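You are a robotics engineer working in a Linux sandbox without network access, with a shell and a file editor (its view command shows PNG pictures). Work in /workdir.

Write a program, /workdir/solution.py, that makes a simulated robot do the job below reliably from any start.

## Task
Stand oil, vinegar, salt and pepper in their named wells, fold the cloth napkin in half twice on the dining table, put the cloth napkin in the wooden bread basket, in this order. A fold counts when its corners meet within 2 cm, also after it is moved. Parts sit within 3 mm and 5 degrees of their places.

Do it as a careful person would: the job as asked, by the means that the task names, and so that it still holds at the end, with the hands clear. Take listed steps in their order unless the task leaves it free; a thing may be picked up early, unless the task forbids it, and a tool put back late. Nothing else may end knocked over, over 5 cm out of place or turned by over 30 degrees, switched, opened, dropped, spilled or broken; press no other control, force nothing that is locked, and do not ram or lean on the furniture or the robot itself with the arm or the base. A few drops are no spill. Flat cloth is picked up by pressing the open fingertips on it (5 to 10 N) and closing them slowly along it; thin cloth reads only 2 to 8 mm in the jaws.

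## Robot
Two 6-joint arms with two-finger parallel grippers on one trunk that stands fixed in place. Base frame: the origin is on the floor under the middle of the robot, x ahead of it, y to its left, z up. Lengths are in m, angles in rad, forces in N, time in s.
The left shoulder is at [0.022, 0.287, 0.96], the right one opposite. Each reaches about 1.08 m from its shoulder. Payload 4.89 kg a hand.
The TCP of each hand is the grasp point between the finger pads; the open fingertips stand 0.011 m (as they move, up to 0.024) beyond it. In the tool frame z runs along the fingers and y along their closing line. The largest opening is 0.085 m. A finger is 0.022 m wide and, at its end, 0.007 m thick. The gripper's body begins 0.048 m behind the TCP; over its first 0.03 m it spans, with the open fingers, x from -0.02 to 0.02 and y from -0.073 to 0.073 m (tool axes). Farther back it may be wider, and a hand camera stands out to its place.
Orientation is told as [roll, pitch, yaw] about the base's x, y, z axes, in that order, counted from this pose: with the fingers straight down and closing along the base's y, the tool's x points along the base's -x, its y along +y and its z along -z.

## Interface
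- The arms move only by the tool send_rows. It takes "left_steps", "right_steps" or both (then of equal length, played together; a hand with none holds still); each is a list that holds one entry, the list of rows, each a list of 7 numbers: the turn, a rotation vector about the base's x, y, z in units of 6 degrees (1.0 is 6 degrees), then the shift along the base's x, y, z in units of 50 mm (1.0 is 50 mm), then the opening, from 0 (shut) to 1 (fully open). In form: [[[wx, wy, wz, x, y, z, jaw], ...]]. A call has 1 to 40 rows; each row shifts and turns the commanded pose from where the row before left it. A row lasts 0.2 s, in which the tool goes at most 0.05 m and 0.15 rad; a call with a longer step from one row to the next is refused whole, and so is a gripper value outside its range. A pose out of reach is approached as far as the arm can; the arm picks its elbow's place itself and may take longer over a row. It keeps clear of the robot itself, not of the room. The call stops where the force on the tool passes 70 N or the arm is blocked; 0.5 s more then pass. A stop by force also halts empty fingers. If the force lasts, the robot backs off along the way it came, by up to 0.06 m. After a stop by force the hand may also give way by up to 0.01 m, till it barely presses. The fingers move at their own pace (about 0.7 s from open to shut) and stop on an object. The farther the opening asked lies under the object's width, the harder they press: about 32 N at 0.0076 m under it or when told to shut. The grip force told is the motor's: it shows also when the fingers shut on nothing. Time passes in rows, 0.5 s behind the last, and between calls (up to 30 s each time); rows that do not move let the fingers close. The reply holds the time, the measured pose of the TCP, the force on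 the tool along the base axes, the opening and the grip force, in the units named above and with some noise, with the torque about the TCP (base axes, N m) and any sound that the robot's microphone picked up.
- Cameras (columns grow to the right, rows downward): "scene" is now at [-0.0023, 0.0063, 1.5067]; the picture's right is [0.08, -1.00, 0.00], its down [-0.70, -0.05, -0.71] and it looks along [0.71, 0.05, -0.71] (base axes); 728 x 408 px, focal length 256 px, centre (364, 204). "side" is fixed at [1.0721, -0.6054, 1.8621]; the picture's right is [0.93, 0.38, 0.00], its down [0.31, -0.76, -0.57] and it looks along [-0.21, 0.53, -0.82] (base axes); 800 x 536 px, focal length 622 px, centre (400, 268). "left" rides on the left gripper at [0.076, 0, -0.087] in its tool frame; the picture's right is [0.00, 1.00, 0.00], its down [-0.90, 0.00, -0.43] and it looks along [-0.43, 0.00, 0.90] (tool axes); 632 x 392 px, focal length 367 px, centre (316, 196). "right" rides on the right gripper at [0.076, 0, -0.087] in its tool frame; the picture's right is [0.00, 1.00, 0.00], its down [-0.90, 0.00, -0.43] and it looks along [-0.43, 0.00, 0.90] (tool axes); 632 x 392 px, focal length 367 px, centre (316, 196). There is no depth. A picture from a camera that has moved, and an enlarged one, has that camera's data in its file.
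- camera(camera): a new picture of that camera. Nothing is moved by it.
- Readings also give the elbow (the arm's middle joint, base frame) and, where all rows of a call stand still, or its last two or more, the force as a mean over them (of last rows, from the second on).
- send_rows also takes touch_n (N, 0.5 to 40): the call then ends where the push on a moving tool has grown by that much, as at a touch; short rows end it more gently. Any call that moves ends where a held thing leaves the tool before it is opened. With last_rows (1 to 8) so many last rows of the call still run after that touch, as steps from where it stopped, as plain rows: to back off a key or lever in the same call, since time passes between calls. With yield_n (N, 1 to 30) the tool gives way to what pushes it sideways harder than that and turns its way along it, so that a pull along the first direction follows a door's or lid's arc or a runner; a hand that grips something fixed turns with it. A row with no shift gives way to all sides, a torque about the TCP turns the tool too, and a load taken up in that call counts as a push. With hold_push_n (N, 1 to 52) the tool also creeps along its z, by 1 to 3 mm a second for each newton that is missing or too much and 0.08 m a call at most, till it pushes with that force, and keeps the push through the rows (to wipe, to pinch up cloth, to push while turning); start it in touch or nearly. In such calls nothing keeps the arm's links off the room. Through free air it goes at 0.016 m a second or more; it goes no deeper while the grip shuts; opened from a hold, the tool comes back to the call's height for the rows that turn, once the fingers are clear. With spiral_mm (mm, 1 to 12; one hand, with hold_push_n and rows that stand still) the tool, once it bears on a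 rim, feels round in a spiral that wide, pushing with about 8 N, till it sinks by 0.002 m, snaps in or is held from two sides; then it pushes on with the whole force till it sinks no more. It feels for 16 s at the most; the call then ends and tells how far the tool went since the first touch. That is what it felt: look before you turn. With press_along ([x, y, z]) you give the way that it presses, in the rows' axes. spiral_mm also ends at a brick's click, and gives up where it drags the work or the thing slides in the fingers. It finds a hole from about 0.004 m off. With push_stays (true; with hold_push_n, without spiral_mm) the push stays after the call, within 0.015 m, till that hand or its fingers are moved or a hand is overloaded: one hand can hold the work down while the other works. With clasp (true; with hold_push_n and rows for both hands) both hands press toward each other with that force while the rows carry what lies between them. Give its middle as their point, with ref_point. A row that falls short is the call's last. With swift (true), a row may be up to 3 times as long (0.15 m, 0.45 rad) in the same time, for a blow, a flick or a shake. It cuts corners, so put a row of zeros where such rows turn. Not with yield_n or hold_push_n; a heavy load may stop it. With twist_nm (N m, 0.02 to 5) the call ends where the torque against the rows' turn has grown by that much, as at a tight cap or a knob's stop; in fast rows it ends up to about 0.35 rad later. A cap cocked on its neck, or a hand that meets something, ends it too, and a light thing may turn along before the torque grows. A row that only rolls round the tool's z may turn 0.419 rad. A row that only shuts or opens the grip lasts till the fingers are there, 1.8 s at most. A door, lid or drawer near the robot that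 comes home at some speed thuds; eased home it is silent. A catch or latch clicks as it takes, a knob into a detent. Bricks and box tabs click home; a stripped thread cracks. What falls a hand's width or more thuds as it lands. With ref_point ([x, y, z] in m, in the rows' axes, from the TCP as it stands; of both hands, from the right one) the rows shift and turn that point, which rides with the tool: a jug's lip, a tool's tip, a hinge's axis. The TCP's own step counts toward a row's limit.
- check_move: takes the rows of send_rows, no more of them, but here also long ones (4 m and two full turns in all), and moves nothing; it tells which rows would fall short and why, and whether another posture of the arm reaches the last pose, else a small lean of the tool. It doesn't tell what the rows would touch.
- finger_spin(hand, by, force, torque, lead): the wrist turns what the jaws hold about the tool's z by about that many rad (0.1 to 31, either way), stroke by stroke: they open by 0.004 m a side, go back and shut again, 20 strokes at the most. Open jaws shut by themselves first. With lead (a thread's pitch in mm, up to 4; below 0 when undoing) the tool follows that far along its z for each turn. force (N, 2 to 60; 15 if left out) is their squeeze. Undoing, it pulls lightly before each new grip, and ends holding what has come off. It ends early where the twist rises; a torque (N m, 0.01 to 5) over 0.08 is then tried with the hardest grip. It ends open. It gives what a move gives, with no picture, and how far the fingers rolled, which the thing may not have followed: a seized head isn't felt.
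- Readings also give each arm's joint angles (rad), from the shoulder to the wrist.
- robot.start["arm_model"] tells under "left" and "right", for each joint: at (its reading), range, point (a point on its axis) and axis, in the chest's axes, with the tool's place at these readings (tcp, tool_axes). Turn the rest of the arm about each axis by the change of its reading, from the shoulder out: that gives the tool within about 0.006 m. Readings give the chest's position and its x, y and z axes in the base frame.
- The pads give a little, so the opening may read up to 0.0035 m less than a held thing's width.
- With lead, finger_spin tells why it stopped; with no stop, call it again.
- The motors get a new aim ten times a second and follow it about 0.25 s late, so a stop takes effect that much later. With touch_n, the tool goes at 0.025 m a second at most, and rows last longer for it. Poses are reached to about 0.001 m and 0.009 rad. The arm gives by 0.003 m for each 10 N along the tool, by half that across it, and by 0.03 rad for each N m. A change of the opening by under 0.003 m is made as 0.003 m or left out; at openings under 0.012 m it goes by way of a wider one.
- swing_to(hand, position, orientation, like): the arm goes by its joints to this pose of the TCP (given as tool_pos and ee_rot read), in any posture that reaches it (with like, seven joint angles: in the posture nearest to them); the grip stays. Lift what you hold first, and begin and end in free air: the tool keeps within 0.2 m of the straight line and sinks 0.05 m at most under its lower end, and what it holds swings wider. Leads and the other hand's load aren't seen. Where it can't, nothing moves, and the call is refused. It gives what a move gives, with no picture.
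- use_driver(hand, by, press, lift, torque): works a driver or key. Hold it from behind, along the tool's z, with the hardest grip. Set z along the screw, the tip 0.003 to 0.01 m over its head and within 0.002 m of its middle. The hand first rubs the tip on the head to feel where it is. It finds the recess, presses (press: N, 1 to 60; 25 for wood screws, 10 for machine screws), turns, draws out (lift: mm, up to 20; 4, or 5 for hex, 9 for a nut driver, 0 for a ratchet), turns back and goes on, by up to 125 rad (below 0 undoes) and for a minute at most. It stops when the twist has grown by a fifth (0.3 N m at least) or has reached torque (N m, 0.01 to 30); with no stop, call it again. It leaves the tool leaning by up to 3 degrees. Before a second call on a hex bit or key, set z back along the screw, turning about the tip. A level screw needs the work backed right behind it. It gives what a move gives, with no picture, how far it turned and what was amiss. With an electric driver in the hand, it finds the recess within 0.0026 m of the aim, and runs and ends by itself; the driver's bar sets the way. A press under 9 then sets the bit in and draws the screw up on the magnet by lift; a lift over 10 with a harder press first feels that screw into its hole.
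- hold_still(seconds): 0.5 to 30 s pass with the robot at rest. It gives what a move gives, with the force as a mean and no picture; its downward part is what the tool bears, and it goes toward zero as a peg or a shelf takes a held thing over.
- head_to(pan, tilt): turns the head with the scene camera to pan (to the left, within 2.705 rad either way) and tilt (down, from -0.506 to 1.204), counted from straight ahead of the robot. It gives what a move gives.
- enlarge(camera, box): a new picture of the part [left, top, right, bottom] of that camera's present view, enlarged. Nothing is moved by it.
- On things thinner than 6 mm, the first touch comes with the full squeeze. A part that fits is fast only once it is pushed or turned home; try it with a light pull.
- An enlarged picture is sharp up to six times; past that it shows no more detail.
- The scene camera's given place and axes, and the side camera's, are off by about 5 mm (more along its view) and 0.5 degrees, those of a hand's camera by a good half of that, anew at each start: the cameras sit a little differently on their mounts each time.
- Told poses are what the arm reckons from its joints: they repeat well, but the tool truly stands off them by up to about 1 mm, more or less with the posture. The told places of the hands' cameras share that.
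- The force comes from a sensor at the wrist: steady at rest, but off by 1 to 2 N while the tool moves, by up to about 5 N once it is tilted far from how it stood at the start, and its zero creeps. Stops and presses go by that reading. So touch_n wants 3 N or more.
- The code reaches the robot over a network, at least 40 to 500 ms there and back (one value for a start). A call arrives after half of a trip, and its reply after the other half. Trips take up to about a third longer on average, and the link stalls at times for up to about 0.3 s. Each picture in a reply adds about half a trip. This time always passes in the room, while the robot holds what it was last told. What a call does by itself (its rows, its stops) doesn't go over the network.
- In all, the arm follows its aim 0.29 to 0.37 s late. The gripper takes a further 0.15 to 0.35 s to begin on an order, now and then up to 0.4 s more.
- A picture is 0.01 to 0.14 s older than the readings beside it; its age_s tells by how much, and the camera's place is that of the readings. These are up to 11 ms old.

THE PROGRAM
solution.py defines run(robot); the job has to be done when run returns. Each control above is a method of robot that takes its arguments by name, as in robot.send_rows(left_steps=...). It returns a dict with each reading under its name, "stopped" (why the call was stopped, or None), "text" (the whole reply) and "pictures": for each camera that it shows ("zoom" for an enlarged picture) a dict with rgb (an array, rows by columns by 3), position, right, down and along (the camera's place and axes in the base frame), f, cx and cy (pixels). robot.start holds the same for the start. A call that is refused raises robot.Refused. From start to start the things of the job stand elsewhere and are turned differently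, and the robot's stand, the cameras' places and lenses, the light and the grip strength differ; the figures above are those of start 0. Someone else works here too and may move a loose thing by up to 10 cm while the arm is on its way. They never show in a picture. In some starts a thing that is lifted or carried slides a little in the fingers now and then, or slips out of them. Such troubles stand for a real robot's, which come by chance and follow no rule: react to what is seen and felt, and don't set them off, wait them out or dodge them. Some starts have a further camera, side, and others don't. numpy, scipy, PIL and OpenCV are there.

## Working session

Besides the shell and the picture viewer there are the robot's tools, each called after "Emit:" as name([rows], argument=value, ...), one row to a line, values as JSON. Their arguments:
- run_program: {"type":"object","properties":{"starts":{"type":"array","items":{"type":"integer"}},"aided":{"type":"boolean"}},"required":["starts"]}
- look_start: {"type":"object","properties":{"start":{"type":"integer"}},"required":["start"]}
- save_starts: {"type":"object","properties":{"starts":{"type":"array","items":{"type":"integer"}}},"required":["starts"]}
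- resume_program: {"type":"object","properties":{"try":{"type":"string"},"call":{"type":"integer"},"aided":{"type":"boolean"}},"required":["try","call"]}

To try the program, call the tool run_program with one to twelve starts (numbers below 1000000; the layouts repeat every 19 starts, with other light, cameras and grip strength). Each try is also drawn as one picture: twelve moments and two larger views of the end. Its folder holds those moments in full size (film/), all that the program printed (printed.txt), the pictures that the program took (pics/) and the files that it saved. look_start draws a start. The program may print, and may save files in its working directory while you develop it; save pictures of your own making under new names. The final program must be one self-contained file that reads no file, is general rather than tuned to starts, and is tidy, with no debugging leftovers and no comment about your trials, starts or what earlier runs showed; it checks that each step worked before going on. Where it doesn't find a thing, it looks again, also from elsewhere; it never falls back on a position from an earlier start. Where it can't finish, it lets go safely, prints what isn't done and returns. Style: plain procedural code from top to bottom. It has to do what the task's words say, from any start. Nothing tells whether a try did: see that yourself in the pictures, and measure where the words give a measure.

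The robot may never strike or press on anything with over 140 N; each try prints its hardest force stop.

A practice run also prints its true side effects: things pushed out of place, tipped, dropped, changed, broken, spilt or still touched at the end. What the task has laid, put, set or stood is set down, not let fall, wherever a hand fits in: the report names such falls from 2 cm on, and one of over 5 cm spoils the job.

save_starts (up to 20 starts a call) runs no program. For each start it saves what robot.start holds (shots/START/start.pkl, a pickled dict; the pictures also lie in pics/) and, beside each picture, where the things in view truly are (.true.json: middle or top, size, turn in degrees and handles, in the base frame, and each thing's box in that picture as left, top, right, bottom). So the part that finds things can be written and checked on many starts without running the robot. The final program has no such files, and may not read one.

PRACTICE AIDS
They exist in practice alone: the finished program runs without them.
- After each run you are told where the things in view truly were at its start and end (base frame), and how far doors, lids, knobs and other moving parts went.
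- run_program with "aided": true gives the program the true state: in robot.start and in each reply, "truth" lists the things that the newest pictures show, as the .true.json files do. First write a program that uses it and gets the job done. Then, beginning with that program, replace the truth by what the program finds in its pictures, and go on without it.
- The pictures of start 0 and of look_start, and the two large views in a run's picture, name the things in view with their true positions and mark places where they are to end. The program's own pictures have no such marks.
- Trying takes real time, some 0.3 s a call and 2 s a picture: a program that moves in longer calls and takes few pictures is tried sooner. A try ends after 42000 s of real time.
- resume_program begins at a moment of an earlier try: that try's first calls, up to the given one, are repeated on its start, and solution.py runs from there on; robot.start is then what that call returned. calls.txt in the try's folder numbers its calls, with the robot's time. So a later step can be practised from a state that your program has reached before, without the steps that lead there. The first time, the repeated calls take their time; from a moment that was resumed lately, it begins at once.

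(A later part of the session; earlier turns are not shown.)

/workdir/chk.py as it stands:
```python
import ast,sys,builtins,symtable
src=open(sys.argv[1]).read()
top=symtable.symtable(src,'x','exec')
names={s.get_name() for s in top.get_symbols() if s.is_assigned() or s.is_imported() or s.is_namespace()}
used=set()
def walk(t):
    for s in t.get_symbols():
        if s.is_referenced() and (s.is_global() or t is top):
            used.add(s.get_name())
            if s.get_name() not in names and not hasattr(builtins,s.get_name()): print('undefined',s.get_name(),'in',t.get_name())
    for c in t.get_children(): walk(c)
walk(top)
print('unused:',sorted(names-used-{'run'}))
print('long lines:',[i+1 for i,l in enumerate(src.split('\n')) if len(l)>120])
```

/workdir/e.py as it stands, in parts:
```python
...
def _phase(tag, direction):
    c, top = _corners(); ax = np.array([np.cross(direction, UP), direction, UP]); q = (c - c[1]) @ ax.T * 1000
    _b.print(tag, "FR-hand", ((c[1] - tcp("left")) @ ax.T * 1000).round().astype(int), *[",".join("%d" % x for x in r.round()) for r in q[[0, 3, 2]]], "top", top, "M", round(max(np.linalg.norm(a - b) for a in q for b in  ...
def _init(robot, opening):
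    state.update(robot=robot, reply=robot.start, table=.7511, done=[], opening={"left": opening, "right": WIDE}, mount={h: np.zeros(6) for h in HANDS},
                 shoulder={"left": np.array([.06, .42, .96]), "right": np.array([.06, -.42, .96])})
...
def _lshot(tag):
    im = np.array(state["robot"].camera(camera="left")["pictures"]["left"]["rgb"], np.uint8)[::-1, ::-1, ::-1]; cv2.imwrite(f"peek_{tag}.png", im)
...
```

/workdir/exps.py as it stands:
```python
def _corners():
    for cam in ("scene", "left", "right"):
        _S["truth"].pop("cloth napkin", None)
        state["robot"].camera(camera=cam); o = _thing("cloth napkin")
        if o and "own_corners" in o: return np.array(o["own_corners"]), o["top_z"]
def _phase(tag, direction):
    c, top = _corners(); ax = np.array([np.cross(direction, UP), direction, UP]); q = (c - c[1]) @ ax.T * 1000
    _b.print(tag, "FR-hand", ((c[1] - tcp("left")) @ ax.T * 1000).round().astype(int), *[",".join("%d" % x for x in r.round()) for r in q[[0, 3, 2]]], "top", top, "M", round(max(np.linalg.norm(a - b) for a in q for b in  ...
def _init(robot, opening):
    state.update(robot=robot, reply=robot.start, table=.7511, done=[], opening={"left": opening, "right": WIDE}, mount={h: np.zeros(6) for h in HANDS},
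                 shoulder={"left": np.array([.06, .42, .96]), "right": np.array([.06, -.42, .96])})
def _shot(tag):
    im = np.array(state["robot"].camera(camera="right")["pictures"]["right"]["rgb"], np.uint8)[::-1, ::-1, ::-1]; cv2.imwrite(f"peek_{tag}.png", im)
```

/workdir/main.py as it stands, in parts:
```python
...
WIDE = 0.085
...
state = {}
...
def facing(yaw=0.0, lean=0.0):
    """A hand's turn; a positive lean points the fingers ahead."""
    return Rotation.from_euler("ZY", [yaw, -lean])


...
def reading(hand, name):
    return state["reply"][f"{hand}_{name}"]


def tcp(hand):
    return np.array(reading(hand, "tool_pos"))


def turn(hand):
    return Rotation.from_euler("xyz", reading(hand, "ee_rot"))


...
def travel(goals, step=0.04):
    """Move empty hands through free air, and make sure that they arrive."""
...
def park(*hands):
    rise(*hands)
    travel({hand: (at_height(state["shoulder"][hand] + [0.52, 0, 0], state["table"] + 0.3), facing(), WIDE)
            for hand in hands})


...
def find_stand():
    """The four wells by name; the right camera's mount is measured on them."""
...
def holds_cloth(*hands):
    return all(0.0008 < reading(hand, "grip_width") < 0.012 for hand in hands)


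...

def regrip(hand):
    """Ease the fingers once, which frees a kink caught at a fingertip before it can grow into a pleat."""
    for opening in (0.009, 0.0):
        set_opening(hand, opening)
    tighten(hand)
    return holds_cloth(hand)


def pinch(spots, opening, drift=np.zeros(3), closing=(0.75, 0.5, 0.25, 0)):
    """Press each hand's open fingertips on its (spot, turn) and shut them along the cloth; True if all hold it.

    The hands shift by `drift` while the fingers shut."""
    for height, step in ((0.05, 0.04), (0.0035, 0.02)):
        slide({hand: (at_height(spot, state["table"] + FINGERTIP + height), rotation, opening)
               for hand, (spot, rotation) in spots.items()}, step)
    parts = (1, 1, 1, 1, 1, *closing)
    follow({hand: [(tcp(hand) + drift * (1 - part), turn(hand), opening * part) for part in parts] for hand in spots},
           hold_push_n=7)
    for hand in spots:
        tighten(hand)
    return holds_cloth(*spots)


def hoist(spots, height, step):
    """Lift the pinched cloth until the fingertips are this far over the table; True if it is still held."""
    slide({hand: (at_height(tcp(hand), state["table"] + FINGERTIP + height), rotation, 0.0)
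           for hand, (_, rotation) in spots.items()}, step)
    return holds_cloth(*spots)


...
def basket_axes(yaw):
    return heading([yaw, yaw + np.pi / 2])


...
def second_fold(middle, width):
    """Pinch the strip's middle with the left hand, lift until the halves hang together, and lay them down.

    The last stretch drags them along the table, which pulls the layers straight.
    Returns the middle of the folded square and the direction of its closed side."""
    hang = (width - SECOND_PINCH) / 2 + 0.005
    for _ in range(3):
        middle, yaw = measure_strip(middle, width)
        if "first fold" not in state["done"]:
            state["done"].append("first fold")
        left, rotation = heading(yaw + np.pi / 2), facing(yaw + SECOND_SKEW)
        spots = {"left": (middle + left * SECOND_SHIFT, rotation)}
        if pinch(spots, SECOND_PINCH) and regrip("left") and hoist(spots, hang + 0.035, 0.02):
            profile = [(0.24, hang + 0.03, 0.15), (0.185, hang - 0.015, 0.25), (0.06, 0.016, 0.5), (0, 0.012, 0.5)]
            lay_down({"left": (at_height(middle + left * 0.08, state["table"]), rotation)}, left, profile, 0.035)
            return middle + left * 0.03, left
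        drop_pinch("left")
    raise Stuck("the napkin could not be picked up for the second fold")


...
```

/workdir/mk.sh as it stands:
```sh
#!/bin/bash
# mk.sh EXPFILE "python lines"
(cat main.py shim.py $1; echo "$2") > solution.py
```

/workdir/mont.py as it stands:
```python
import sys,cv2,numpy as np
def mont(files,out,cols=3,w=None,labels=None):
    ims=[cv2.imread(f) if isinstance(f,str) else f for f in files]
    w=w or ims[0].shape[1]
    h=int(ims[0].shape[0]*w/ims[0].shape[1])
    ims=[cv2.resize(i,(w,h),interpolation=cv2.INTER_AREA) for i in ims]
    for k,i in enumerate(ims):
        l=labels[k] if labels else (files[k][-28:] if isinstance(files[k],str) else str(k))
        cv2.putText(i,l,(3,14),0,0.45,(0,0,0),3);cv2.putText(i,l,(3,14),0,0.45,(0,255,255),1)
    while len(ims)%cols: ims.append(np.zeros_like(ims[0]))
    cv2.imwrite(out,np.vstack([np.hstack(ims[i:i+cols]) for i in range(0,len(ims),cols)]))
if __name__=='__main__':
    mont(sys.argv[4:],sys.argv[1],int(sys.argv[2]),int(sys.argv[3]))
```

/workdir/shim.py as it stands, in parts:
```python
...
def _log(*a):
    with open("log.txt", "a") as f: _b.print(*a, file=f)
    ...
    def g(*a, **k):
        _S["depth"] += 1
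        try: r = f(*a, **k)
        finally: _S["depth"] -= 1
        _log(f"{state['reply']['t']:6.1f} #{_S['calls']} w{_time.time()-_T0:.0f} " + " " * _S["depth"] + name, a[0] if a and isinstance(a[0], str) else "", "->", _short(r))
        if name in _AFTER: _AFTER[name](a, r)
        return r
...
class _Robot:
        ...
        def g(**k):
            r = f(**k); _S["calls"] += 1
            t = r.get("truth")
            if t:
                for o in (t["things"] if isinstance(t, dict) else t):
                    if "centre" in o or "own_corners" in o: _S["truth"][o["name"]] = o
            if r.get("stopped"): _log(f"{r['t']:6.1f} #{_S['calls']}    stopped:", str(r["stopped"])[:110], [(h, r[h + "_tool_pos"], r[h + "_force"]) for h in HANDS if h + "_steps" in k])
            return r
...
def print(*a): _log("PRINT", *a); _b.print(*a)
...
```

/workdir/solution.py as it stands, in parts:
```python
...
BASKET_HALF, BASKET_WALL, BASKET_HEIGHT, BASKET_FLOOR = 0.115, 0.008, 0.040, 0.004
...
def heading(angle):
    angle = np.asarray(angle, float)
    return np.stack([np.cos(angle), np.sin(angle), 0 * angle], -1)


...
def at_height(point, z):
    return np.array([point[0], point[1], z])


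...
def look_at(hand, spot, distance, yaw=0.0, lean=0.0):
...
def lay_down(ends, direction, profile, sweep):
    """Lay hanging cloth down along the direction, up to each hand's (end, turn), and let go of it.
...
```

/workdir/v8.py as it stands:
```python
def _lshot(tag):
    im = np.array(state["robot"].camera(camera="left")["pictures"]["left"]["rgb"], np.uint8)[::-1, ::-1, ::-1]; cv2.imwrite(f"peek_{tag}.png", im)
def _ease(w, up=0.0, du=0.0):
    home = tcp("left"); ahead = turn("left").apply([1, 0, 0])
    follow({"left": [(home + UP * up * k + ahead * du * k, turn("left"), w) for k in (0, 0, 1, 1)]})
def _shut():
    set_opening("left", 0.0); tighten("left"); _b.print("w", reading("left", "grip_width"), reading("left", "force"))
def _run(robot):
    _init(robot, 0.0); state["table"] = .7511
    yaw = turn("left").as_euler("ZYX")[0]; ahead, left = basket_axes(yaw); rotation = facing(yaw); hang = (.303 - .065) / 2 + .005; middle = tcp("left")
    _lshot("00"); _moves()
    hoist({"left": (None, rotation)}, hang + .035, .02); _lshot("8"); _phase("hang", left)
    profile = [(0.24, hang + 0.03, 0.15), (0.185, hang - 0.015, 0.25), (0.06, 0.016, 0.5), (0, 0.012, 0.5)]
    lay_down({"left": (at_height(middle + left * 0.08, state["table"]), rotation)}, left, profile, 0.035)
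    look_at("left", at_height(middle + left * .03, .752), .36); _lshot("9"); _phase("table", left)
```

```bash
cd /workdir; python3 - <<'E'
import glob,re
for d in sorted(glob.glob('runs/03[267]_*')+glob.glob('runs/050_*')):
    try: L=open(d+'/log.txt').read().split('\n')
    except: continue
    p=[i for i,l in enumerate(L) if ' pinch ' in l]
    if len(p)<3: continue
    i=p[2]; g=[re.search(r'max (\d+)',l).group(1) for l in L if l.startswith(('GAP 2','GAP 3'))]
    w=re.findall(r"'left', ([\d.]+), ([\d.]+)",' '.join(L[i:i+4]))
    if w and (float(w[0][0])>.0034 or int(g[-1])>18): print(d[5:],w,g)
E
cat > v9.py <<'E'
def _rview(p):
    travel({"right": (p + np.array([.0, -.22, .12]), Rotation.from_euler("z", np.pi / 2) * Rotation.from_euler("y", -.55), WIDE)})
def _run(robot):
    _init(robot, 0.0); state["table"] = .7511
    _b.print("w", reading("left", "grip_width"), reading("left", "grasp_force"), reading("left", "force"), tcp("left"))
    yaw = turn("left").as_euler("ZYX")[0]; ahead, left = basket_axes(yaw); rotation = facing(yaw); hang = .15 - .042 + .003
    _lshot("0"); _phase("pinched", left)
    for k, h in enumerate((.03, .07, hang + .06)):
        hoist({"left": (None, rotation)}, h, .025); _lshot(str(k + 1)); _phase(f"h{h:.2f}", left)
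        _b.print("w", reading("left", "grip_width"), reading("left", "grasp_force"))
E
cat exps.py v9.py > e.py; ./mk.sh e.py ""; tail -30 shim.py | head -40
```

```text
032_start694 [('0.0052', '28.0'), ('0.0032', '27.2')] ['12']
032_start695 [('0.0051', '22.8'), ('0.0047', '22.3')] ['12']
032_start699 [('0.0035', '23.6'), ('0.0035', '23.9')] ['18']
032_start702 [('0.0052', '21.7'), ('0.0044', '22.2')] ['11']
032_start703 [('0.0032', '19.6'), ('0.0023', '19.9')] ['19']
032_start704 [('0.004', '22.7'), ('0.004', '22.4')] ['13']
036_start1011 [('0.0051', '23.0'), ('0.0048', '22.6')] ['10', '15']
036_start1015 [('0.0037', '26.3'), ('0.0037', '27.0')] ['33', '8']
036_start1017 [('0.0029', '33.4'), ('0.0029', '32.7')] ['11', '26']
036_start1023 [('0.0065', '16.3'), ('0.0065', '16.4')] ['12', '16']
037_start705 [('0.0036', '23.6'), ('0.0028', '23.7')] ['11', '8']
037_start710 [('0.0029', '33.3'), ('0.0029', '33.2')] ['47', '59']
037_start716 [('0.0032', '17.5'), ('0.0029', '17.0')] ['9', '31']
050_start820 [('0.0064', '23.3'), ('0.006', '22.8')] ['11', '16']
050_start824 [('0.0044', '29.5'), ('0.0037', '30.1')] ['10', '8']
050_start825 [('0.0024', '31.3'), ('0.0024', '31.7')] ['31', '22']
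050_start828 [('0.0029', '21.6'), ('0.0029', '21.6')] ['31', '29']
050_start829 [('0.0036', '26.5'), ('0.0033', '26.2')] ['18', '15']
_AFTER = {"measure_strip": lambda a, r: _gaps("1"), "measure_square": lambda a, r: _gaps("2" if "second fold" not in state["done"] else "3"),
          "measure_bottle": _bottle, "stand_bottle": _bottle, "find_lying": _bottle, "right_bottle": _bottle, "pinch": _widths, "hoist": _widths,
          "regrip": lambda a, r: _widths([[a[0]]], r), "calibrate": lambda a, r: _log("   mount", state["mount"][a[0]])}
for _n in ("find_table find_stand calibrate find_well find_bottles find_cloth find_basket plan_carry measure_bottle grip_bottle "
           "lower_bottle seat_bottle carry_bottle not_in_their_wells stand_bottle pinch regrip hoist lay_down drop_pinch extent touching_point "
           "find_lying see_lying plan_lift right_bottle push_basket_off clear_napkin corners_from_above first_fold measure_strip second_fold measure_square stow_napkin see_basket").split():
    if _n in globals(): _trace(_n)
class _Robot:
    def __init__(self, robot): self._r = robot; self.start = robot.start; self.Refused = robot.Refused
    def __getattr__(self, name):
        f = getattr(self._r, name)
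        def g(**k):
            r = f(**k); _S["calls"] += 1
            t = r.get("truth")
            if t:
                for o in (t["things"] if isinstance(t, dict) else t):
                    if "centre" in o or "own_corners" in o: _S["truth"][o["name"]] = o
            if r.get("stopped"): _log(f"{r['t']:6.1f} #{_S['calls']}    stopped:", str(r["stopped"])[:110], [(h, r[h + "_tool_pos"], r[h + "_force"]) for h in HANDS if h + "_steps" in k])
            return r
        return g
_run = run
def print(*a): _log("PRINT", *a); _b.print(*a)
def _start(): return int(_re.search(r"start(\d+)", _os.getcwd()).group(1))
def run(robot):
    try:
        if "_setup" in globals(): _setup(_start())
        _run(_Robot(robot))
    except Exception:
        _log("EXC", _tb.format_exc())
    _log("END wall", round(_time.time() - _T0), "cpu", round(_time.process_time()))
```

Emit:
resume_program(try="051_start2013", call=189, aided=true)

```text
start 2013: the program ran to its end; ended at 310 s after 0 calls; force stops 0; side effects: napkin is still touched; picture: runs/052_start2013/film.png
truly, at the start (base frame, m): oil cruet middle [0.925, -0.285, 0.816], turned 0.0 degrees; vinegar cruet middle [0.85, -0.195, 0.816], turned 0.0 degrees; salt cellar middle [0.925, -0.195, 0.803], turned 0.0 degrees; pepper pot middle [0.85, -0.285, 0.803], turned 0.0 degrees; cloth napkin middle [0.821, 0.051, 0.751], its own corners [[0.686, -0.125, 0.751], [0.985, -0.085, 0.751], [0.952, 0.217, 0.751], [0.651, 0.177, 0.751]], 100% lying open; dining table top [1.0, 0.05, 0.75], turned 0.0 degrees; wooden bread basket top [0.755, 0.343, 0.754], turned -97.0 degrees; cruet stand middle [0.72, -0.24, 0.779], turned -90.0 degrees; cruet board middle [0.8, -0.24, 0.758], turned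 -90.0 degrees; wooden bread basket middle [0.755, 0.343, 0.77], turned -97.0 degrees
truly, at the end (base frame, m): oil cruet middle [0.763, -0.204, 0.824], turned 0.0 degrees; vinegar cruet middle [0.762, -0.277, 0.824], turned 0.0 degrees; salt cellar middle [0.692, -0.203, 0.811], turned 0.0 degrees; pepper pot middle [0.692, -0.276, 0.811], turned 0.0 degrees; cloth napkin middle [0.753, 0.064, 0.755], its own corners [[0.832, -0.012, 0.751], [0.827, -0.005, 0.755], [0.834, 0.0, 0.751], [0.831, 0.0, 0.752]], 24% lying open; dining table top [1.0, 0.05, 0.75], turned 0.0 degrees; wooden bread basket top [0.755, 0.343, 0.754], turned -97.0 degrees; wooden bread basket middle [0.755, 0.343, 0.77], turned -97.0 degrees; cruet stand middle [0.72, -0.24, 0.779], turned -90.0 degrees; cruet board middle [0.8, -0.24, 0.758], turned -90.0 degrees; green mailer right front ear middle [0.824, 0.19, 0.421], turned to -0.0 degrees (shut 90.0, open 0.0); green mailer front wall middle [0.823, 0.305, 0.421], turned to 0.0 degrees (shut 90.0, open 0.0); maple fudge box middle [0.822, -0.115, 0.444], turned -90.0 degrees; presents board middle [0.91, -0.115, 0.428], turned -90.0 degrees
truly, parts that move: green mailer right front ear turns from 90 (shut) to 0 (open) degrees: -0 at the start, -0 to -0 on the way, -0 at the end; green mailer front wall turns from 90 (shut) to 0 (open) degrees: 0 at the start, 0 to 0 on the way, 0 at the end; green mailer left front ear turns from 90 (shut) to 0 (open) degrees: -0 at the start, -0 to -0 on the way, -0 at the end
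w 0.0055 23.0 [-0.9, 0.3, 2.9] [0.7494 0.1134 0.7766]
```

```bash
cd /workdir; cp main.py solution.py; ls runs | tail -3; ls runs/052_start2013; cat runs/052_start2013/log.txt | tail -12 | cut -c1-200
```

```text
051_start2022
051_start2023
052_start2013
calls.txt
film
film.png
log.txt
printed.txt
solution.py
EXC Traceback (most recent call last):
  File "solution.py", line 1238, in run
    _run(_Robot(robot))
    ~~~~^^^^^^^^^^^^^^^
  File "solution.py", line 1261, in _run
    _lshot("0"); _phase("pinched", left)
    ^^^^^^
NameError: name '_lshot' is not defined. Did you mean: '_shot'?

END wall 1092 cpu 1
```

```bash
cd /workdir; sed -n 1,2p v8.py >> exps.py; cat exps.py v9.py > e.py; ./mk.sh e.py ""; python3 -m py_compile solution.py && echo ok
```

```text
ok
```

Emit:
resume_program(try="051_start2013", call=189, aided=true)

```text
start 2013: the program ran to its end; ended at 317 s after 11 calls; force stops 0; side effects: napkin is still touched; picture: runs/053_start2013/film.png
truly, at the start (base frame, m): oil cruet middle [0.925, -0.285, 0.816], turned 0.0 degrees; vinegar cruet middle [0.85, -0.195, 0.816], turned 0.0 degrees; salt cellar middle [0.925, -0.195, 0.803], turned 0.0 degrees; pepper pot middle [0.85, -0.285, 0.803], turned 0.0 degrees; cloth napkin middle [0.821, 0.051, 0.751], its own corners [[0.686, -0.125, 0.751], [0.985, -0.085, 0.751], [0.952, 0.217, 0.751], [0.651, 0.177, 0.751]], 100% lying open; dining table top [1.0, 0.05, 0.75], turned 0.0 degrees; wooden bread basket top [0.755, 0.343, 0.754], turned -97.0 degrees; cruet stand middle [0.72, -0.24, 0.779], turned -90.0 degrees; cruet board middle [0.8, -0.24, 0.758], turned -90.0 degrees; wooden bread basket middle [0.755, 0.343, 0.77], turned -97.0 degrees
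truly, at the end (base frame, m): oil cruet middle [0.763, -0.204, 0.824], turned 0.0 degrees; vinegar cruet middle [0.762, -0.277, 0.824], turned 0.0 degrees; salt cellar middle [0.692, -0.203, 0.811], turned 0.0 degrees; pepper pot middle [0.692, -0.276, 0.811], turned 0.0 degrees; cloth napkin middle [0.745, 0.113, 0.839], its own corners [[0.774, 0.081, 0.751], [0.8, 0.107, 0.793], [0.823, 0.126, 0.783], [0.761, 0.091, 0.751]], 11% lying open; dining table top [1.0, 0.05, 0.75], turned 0.0 degrees; wooden bread basket top [0.755, 0.343, 0.754], turned -97.0 degrees; wooden bread basket middle [0.755, 0.343, 0.77], turned -97.0 degrees; cruet stand middle [0.72, -0.24, 0.779], turned -90.0 degrees; cruet board middle [0.8, -0.24, 0.758], turned -90.0 degrees
truly, parts that move: green mailer right front ear turns from 90 (shut) to 0 (open) degrees: -0 at the start, -0 to -0 on the way, -0 at the end; green mailer front wall turns from 90 (shut) to 0 (open) degrees: 0 at the start, 0 to 0 on the way, 0 at the end
w 0.0055 23.0 [-0.9, 0.3, 2.9] [0.7494 0.1134 0.7766]
pinched FR-hand [  65 -126  -22] 4,-7,-4 5,5,-3 7,4,-4 top 0.773 M 12
h0.03 FR-hand [  66 -116  -47] 3,-7,-4 4,5,-3 6,3,-4 top 0.798 M 12
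w 0.0047 22.4
h0.07 FR-hand [ 66 -86 -91] 2,-8,-4 1,4,-3 4,3,-4 top 0.841 M 12
w 0.0047 22.5
h0.17 FR-hand [  49  -10 -154] -28,-25,-42 -40,-14,-42 26,18,-10 top 0.942 M 80
w 0.0047 22.8
```

```bash
cd /workdir; cp main.py solution.py; d=runs/053_start2013; python3 mont.py my/a.png 2 632 $d/peek_0.png $d/peek_1.png $d/peek_2.png $d/peek_3.png; cat expr.py | head -50
```

```text
def _corners():
    for cam in ("scene", "left"):
        _S["truth"].pop("cloth napkin", None)
        state["robot"].camera(camera=cam); o = _thing("cloth napkin")
        if o and "own_corners" in o: return np.array(o["own_corners"]), o["top_z"]
def _phase(tag, direction):
    c, top = _corners(); ax = np.array([np.cross(direction, UP), direction]); q = (c - c[1]) @ ax.T * 1000
    _log("PH", tag, *["%d" % x for x in q[[0, 3, 2]].ravel().round()], round(max(np.linalg.norm(a - b) for a in q for b in q)))
def _lay(end, rotation, direction, profile, step=.012, extra=()):
    profile = np.array(profile)[::-1]; u = np.cross(direction, UP)
    def pose(before, more=0):
        height, tilt, lat = (np.interp(before, profile[:, 0], profile[:, c]) for c in (1, 2, 3))
        r = tilted(rotation, direction, tilt)
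        return end - direction * before + UP * height + u * (lat + more) + r.apply(UP) * FINGERTIP, r, 0.0
    befores = [profile[-1, 0], *np.arange(0, profile[-1, 0], step)[::-1]]
    slide({"left": pose(befores[0])}, 0.02, 0.08)
    follow({"left": [pose(b) for b in befores] + [pose(0, m) for m in extra]})
    return [pose(b) for b in befores[::-2] + befores[:1]]
_ld = lay_down
def lay_down(ends, direction, profile, sweep):
    if "second fold" not in state["done"]: return _ld(ends, direction, profile, sweep)
    end, rotation = ends["left"]; H = profile[0][0] - .049; V = _variants(H); names = list(V); n = _start()
    names = list(np.random.default_rng(n).permutation(names))
    for name in names:
        back = _lay(end, rotation, direction, *V[name]); _phase(name, direction)
        slide({"left": (at_height(tcp("left") - direction * .06, state["table"] + FINGERTIP + H + .06), rotation, 0.0)}, 0.025)
        _log("W", reading("left", "grip_width"))
    _ld(ends, direction, profile, sweep)
def _setup(n):
    global stand_bottles
    stand_bottles = lambda workplace: (find_stand(), park("right"), {})[2]
def _variants(H):
    def P(l0=0, l1=0, l2=0, l3=0):
        return [(H + .049, H + .054, 0, l0), (H + .027, H + .004, 0, l0), (H - .015, H * .75 + .002, .06, l1), (H / 2, H / 2, .125, l2), (0, .012, .25, l3)]
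    def K(l0=0, l2=0, l3=0):
        return [(H + .049, H + .054, 0, l0), (H + .027, H + .004, 0, l0), (.032, .014, .25, l2), (0, .008, .25, l3)]
    return {"A": (P(),), "B": (P(.02, .014, .008, 0),), "C": (P(.02, 0, 0, 0),), "D": (P(.01, .01, .01, -.015),),
            "F": (P(), .012, (.007, .014, .007, 0, -.007, -.014, -.007, 0)), "K": (K(),), "L": (K(.018, .005, -.005),), "E": (P(-.02, -.014, -.008, 0),)}
```

View /workdir/my/a.png

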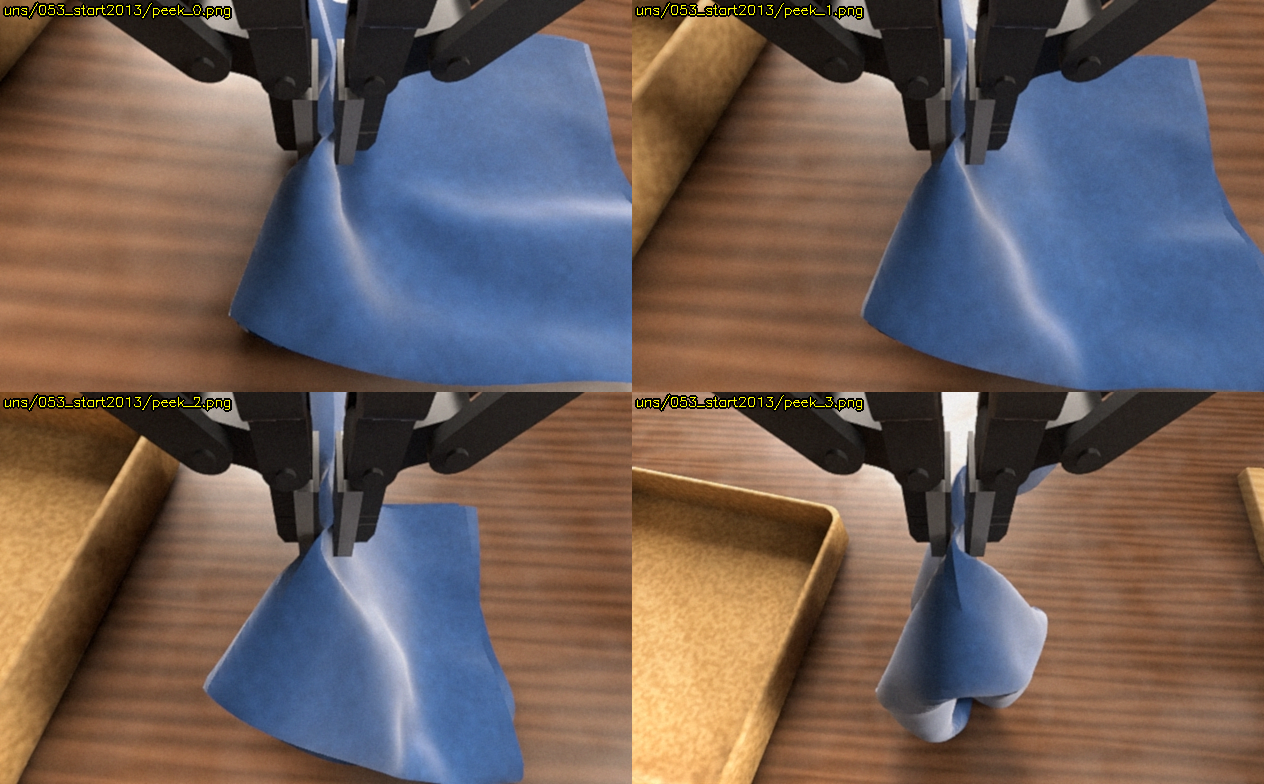

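```bash
cd /workdir; cat > v9.py <<'E'
def _w(tag): _b.print(tag, "w", reading("left", "grip_width"), reading("left", "grasp_force"), reading("left", "force"), tcp("left"))
def _run(robot):
    _init(robot, 0.0); state["table"] = .7511
    yaw = turn("left").as_euler("ZYX")[0]; ahead, left = basket_axes(yaw); rotation = facing(yaw); hang = .15 - .042 + .003
    _w("start"); _moves(); _lshot("0"); _phase("pinched", left)
    hoist({"left": (None, rotation)}, hang + .06, .025); _lshot("3"); _phase("hang", left); _w("hang")
    floor, yaw = np.array([.755, .343, .754]), np.radians(-7)
    spine = heading(yaw + np.pi / 2); end = at_height(floor + spine * (hang - .075), state["table"] + BASKET_FLOOR)
    profile = [(hang + 0.049, hang + 0.054, 0), (hang + 0.027, hang + 0.004, 0), (hang / 2, hang / 2, 0.125)]
    lay_down({"left": (end, facing(yaw))}, heading(yaw + np.pi / 2 + 0.15), profile + [(0, 0.012, 0.25)], 0.015)
    look_at("left", floor, .36); _lshot("9"); _phase("basket", spine)
E
cat exps.py v9.py > e.py; ./mk.sh e.py '
def _moves():
    for w in (.012, .012, .018, .018, .026):
        set_opening("left", w); set_opening("left", 0.0); _w(f"ease {w}"); tighten("left"); _w("  tight"); _lshot(f"e{w}")
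        if reading("left", "grip_width") < .0035: break
'; python3 -m py_compile solution.py && echo ok
```

```text
ok
```

Emit:
resume_program(try="051_start2013", call=189, aided=true)

```text
start 2013: the program ran to its end; ended at 339 s after 19 calls; force stops 0; side effects: none; picture: runs/054_start2013/film.png
truly, at the start (base frame, m): oil cruet middle [0.925, -0.285, 0.816], turned 0.0 degrees; vinegar cruet middle [0.85, -0.195, 0.816], turned 0.0 degrees; salt cellar middle [0.925, -0.195, 0.803], turned 0.0 degrees; pepper pot middle [0.85, -0.285, 0.803], turned 0.0 degrees; cloth napkin middle [0.821, 0.051, 0.751], its own corners [[0.686, -0.125, 0.751], [0.985, -0.085, 0.751], [0.952, 0.217, 0.751], [0.651, 0.177, 0.751]], 100% lying open; dining table top [1.0, 0.05, 0.75], turned 0.0 degrees; wooden bread basket top [0.755, 0.343, 0.754], turned -97.0 degrees; cruet stand middle [0.72, -0.24, 0.779], turned -90.0 degrees; cruet board middle [0.8, -0.24, 0.758], turned -90.0 degrees; wooden bread basket middle [0.755, 0.343, 0.77], turned -97.0 degrees
truly, at the end (base frame, m): oil cruet middle [0.763, -0.204, 0.824], turned 0.0 degrees; vinegar cruet middle [0.762, -0.277, 0.824], turned 0.0 degrees; salt cellar middle [0.692, -0.203, 0.811], turned 0.0 degrees; pepper pot middle [0.692, -0.276, 0.811], turned 0.0 degrees; cloth napkin middle [0.752, 0.339, 0.758], its own corners [[0.813, 0.247, 0.755], [0.811, 0.255, 0.759], [0.818, 0.258, 0.755], [0.817, 0.261, 0.756]], 26% lying open; dining table top [1.0, 0.05, 0.75], turned 0.0 degrees; wooden bread basket top [0.755, 0.343, 0.754], turned -97.0 degrees; wooden bread basket middle [0.755, 0.343, 0.77], turned -97.0 degrees; cruet stand middle [0.72, -0.24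, 0.779], turned -90.0 degrees; cruet board middle [0.8, -0.24, 0.758], turned -90.0 degrees
truly, parts that move: green mailer right front ear turns from 90 (shut) to 0 (open) degrees: -0 at the start, -0 to -0 on the way, -0 at the end; green mailer front wall turns from 90 (shut) to 0 (open) degrees: 0 at the start, 0 to 0 on the way, 0 at the end; green mailer left front ear turns from 90 (shut) to 0 (open) degrees: -0 at the start, -0 to -0 on the way, -0 at the end
start w 0.0055 23.0 [-0.9, 0.3, 2.9] [0.7494 0.1134 0.7766]
ease 0.012 w 0.0065 11.8 [-0.6, 0.1, 2.1] [0.7496 0.1135 0.7762]
  tight w 0.0032 22.7 [-0.6, -0.3, 1.1] [0.75   0.1125 0.7796]
pinched FR-hand [  62 -123  -25] 4,-7,-4 5,5,-3 7,3,-4 top 0.775 M 12
hang FR-hand [  54   -6 -150] 8,6,-9 11,6,5 10,7,0 top 0.937 M 14
hang w 0.0032 22.5 [-0.3, 0.4, -0.1] [0.7497 0.1133 0.9412]
basket FR-hand [ 102  -76 -250] 3,-8,-4 5,7,-3 7,4,-4 top 0.779 M 15
```

```bash
cd /workdir; python3 - <<'E'
s=open('main.py').read()
s=s.replace('''def regrip(hand):
    """Ease the fingers once, which frees a kink caught at a fingertip before it can grow into a pleat."""
    for opening in (0.009, 0.0):
''','''def regrip(hand, eased):
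    """Ease the fingers to this opening and shut them anew, which frees a kink or a wad; True if they hold cloth."""
    for opening in (eased, 0.0):
''')
s=s.replace('''    for hand in spots:
        tighten(hand)
    return holds_cloth(*spots)
''','''    for hand in spots:
        tighten(hand)
        for _ in range(3):
            if reading(hand, "grip_width") > 0.004:       # a wad this stiff keeps the pads off the inner layers
                regrip(hand, 0.012)
    return holds_cloth(*spots)
''')
s=s.replace('regrip("left") and hoist','regrip("left", 0.009) and hoist')
s=s.replace('''    The last stretch drags them along the table, which pulls the layers straight.
''','''    The fingers are eased once before the lift, as a kink at a fingertip would grow into a pleat.
    The last stretch drags the halves along the table, which pulls the layers straight.
''')
open('main.py','w').write(s)
E
python3 chk.py main.py; diff my/main_051.py main.py | grep -c '^[<>]'
cat > expe.py <<'E'
def _setup(n):
    global stand_bottles
    stand_bottles = lambda workplace: (find_stand(), park("right"), {})[2]
_ti = tighten
def tighten(hand):
    a = reading(hand, "grip_width"); _ti(hand); _log("TIGHT", hand, a, reading(hand, "grip_width"), reading(hand, "grasp_force"))
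E
./mk.sh expe.py ""; python3 -m py_compile solution.py && echo ok
```

```text
unused: []
long lines: []
14
ok
```

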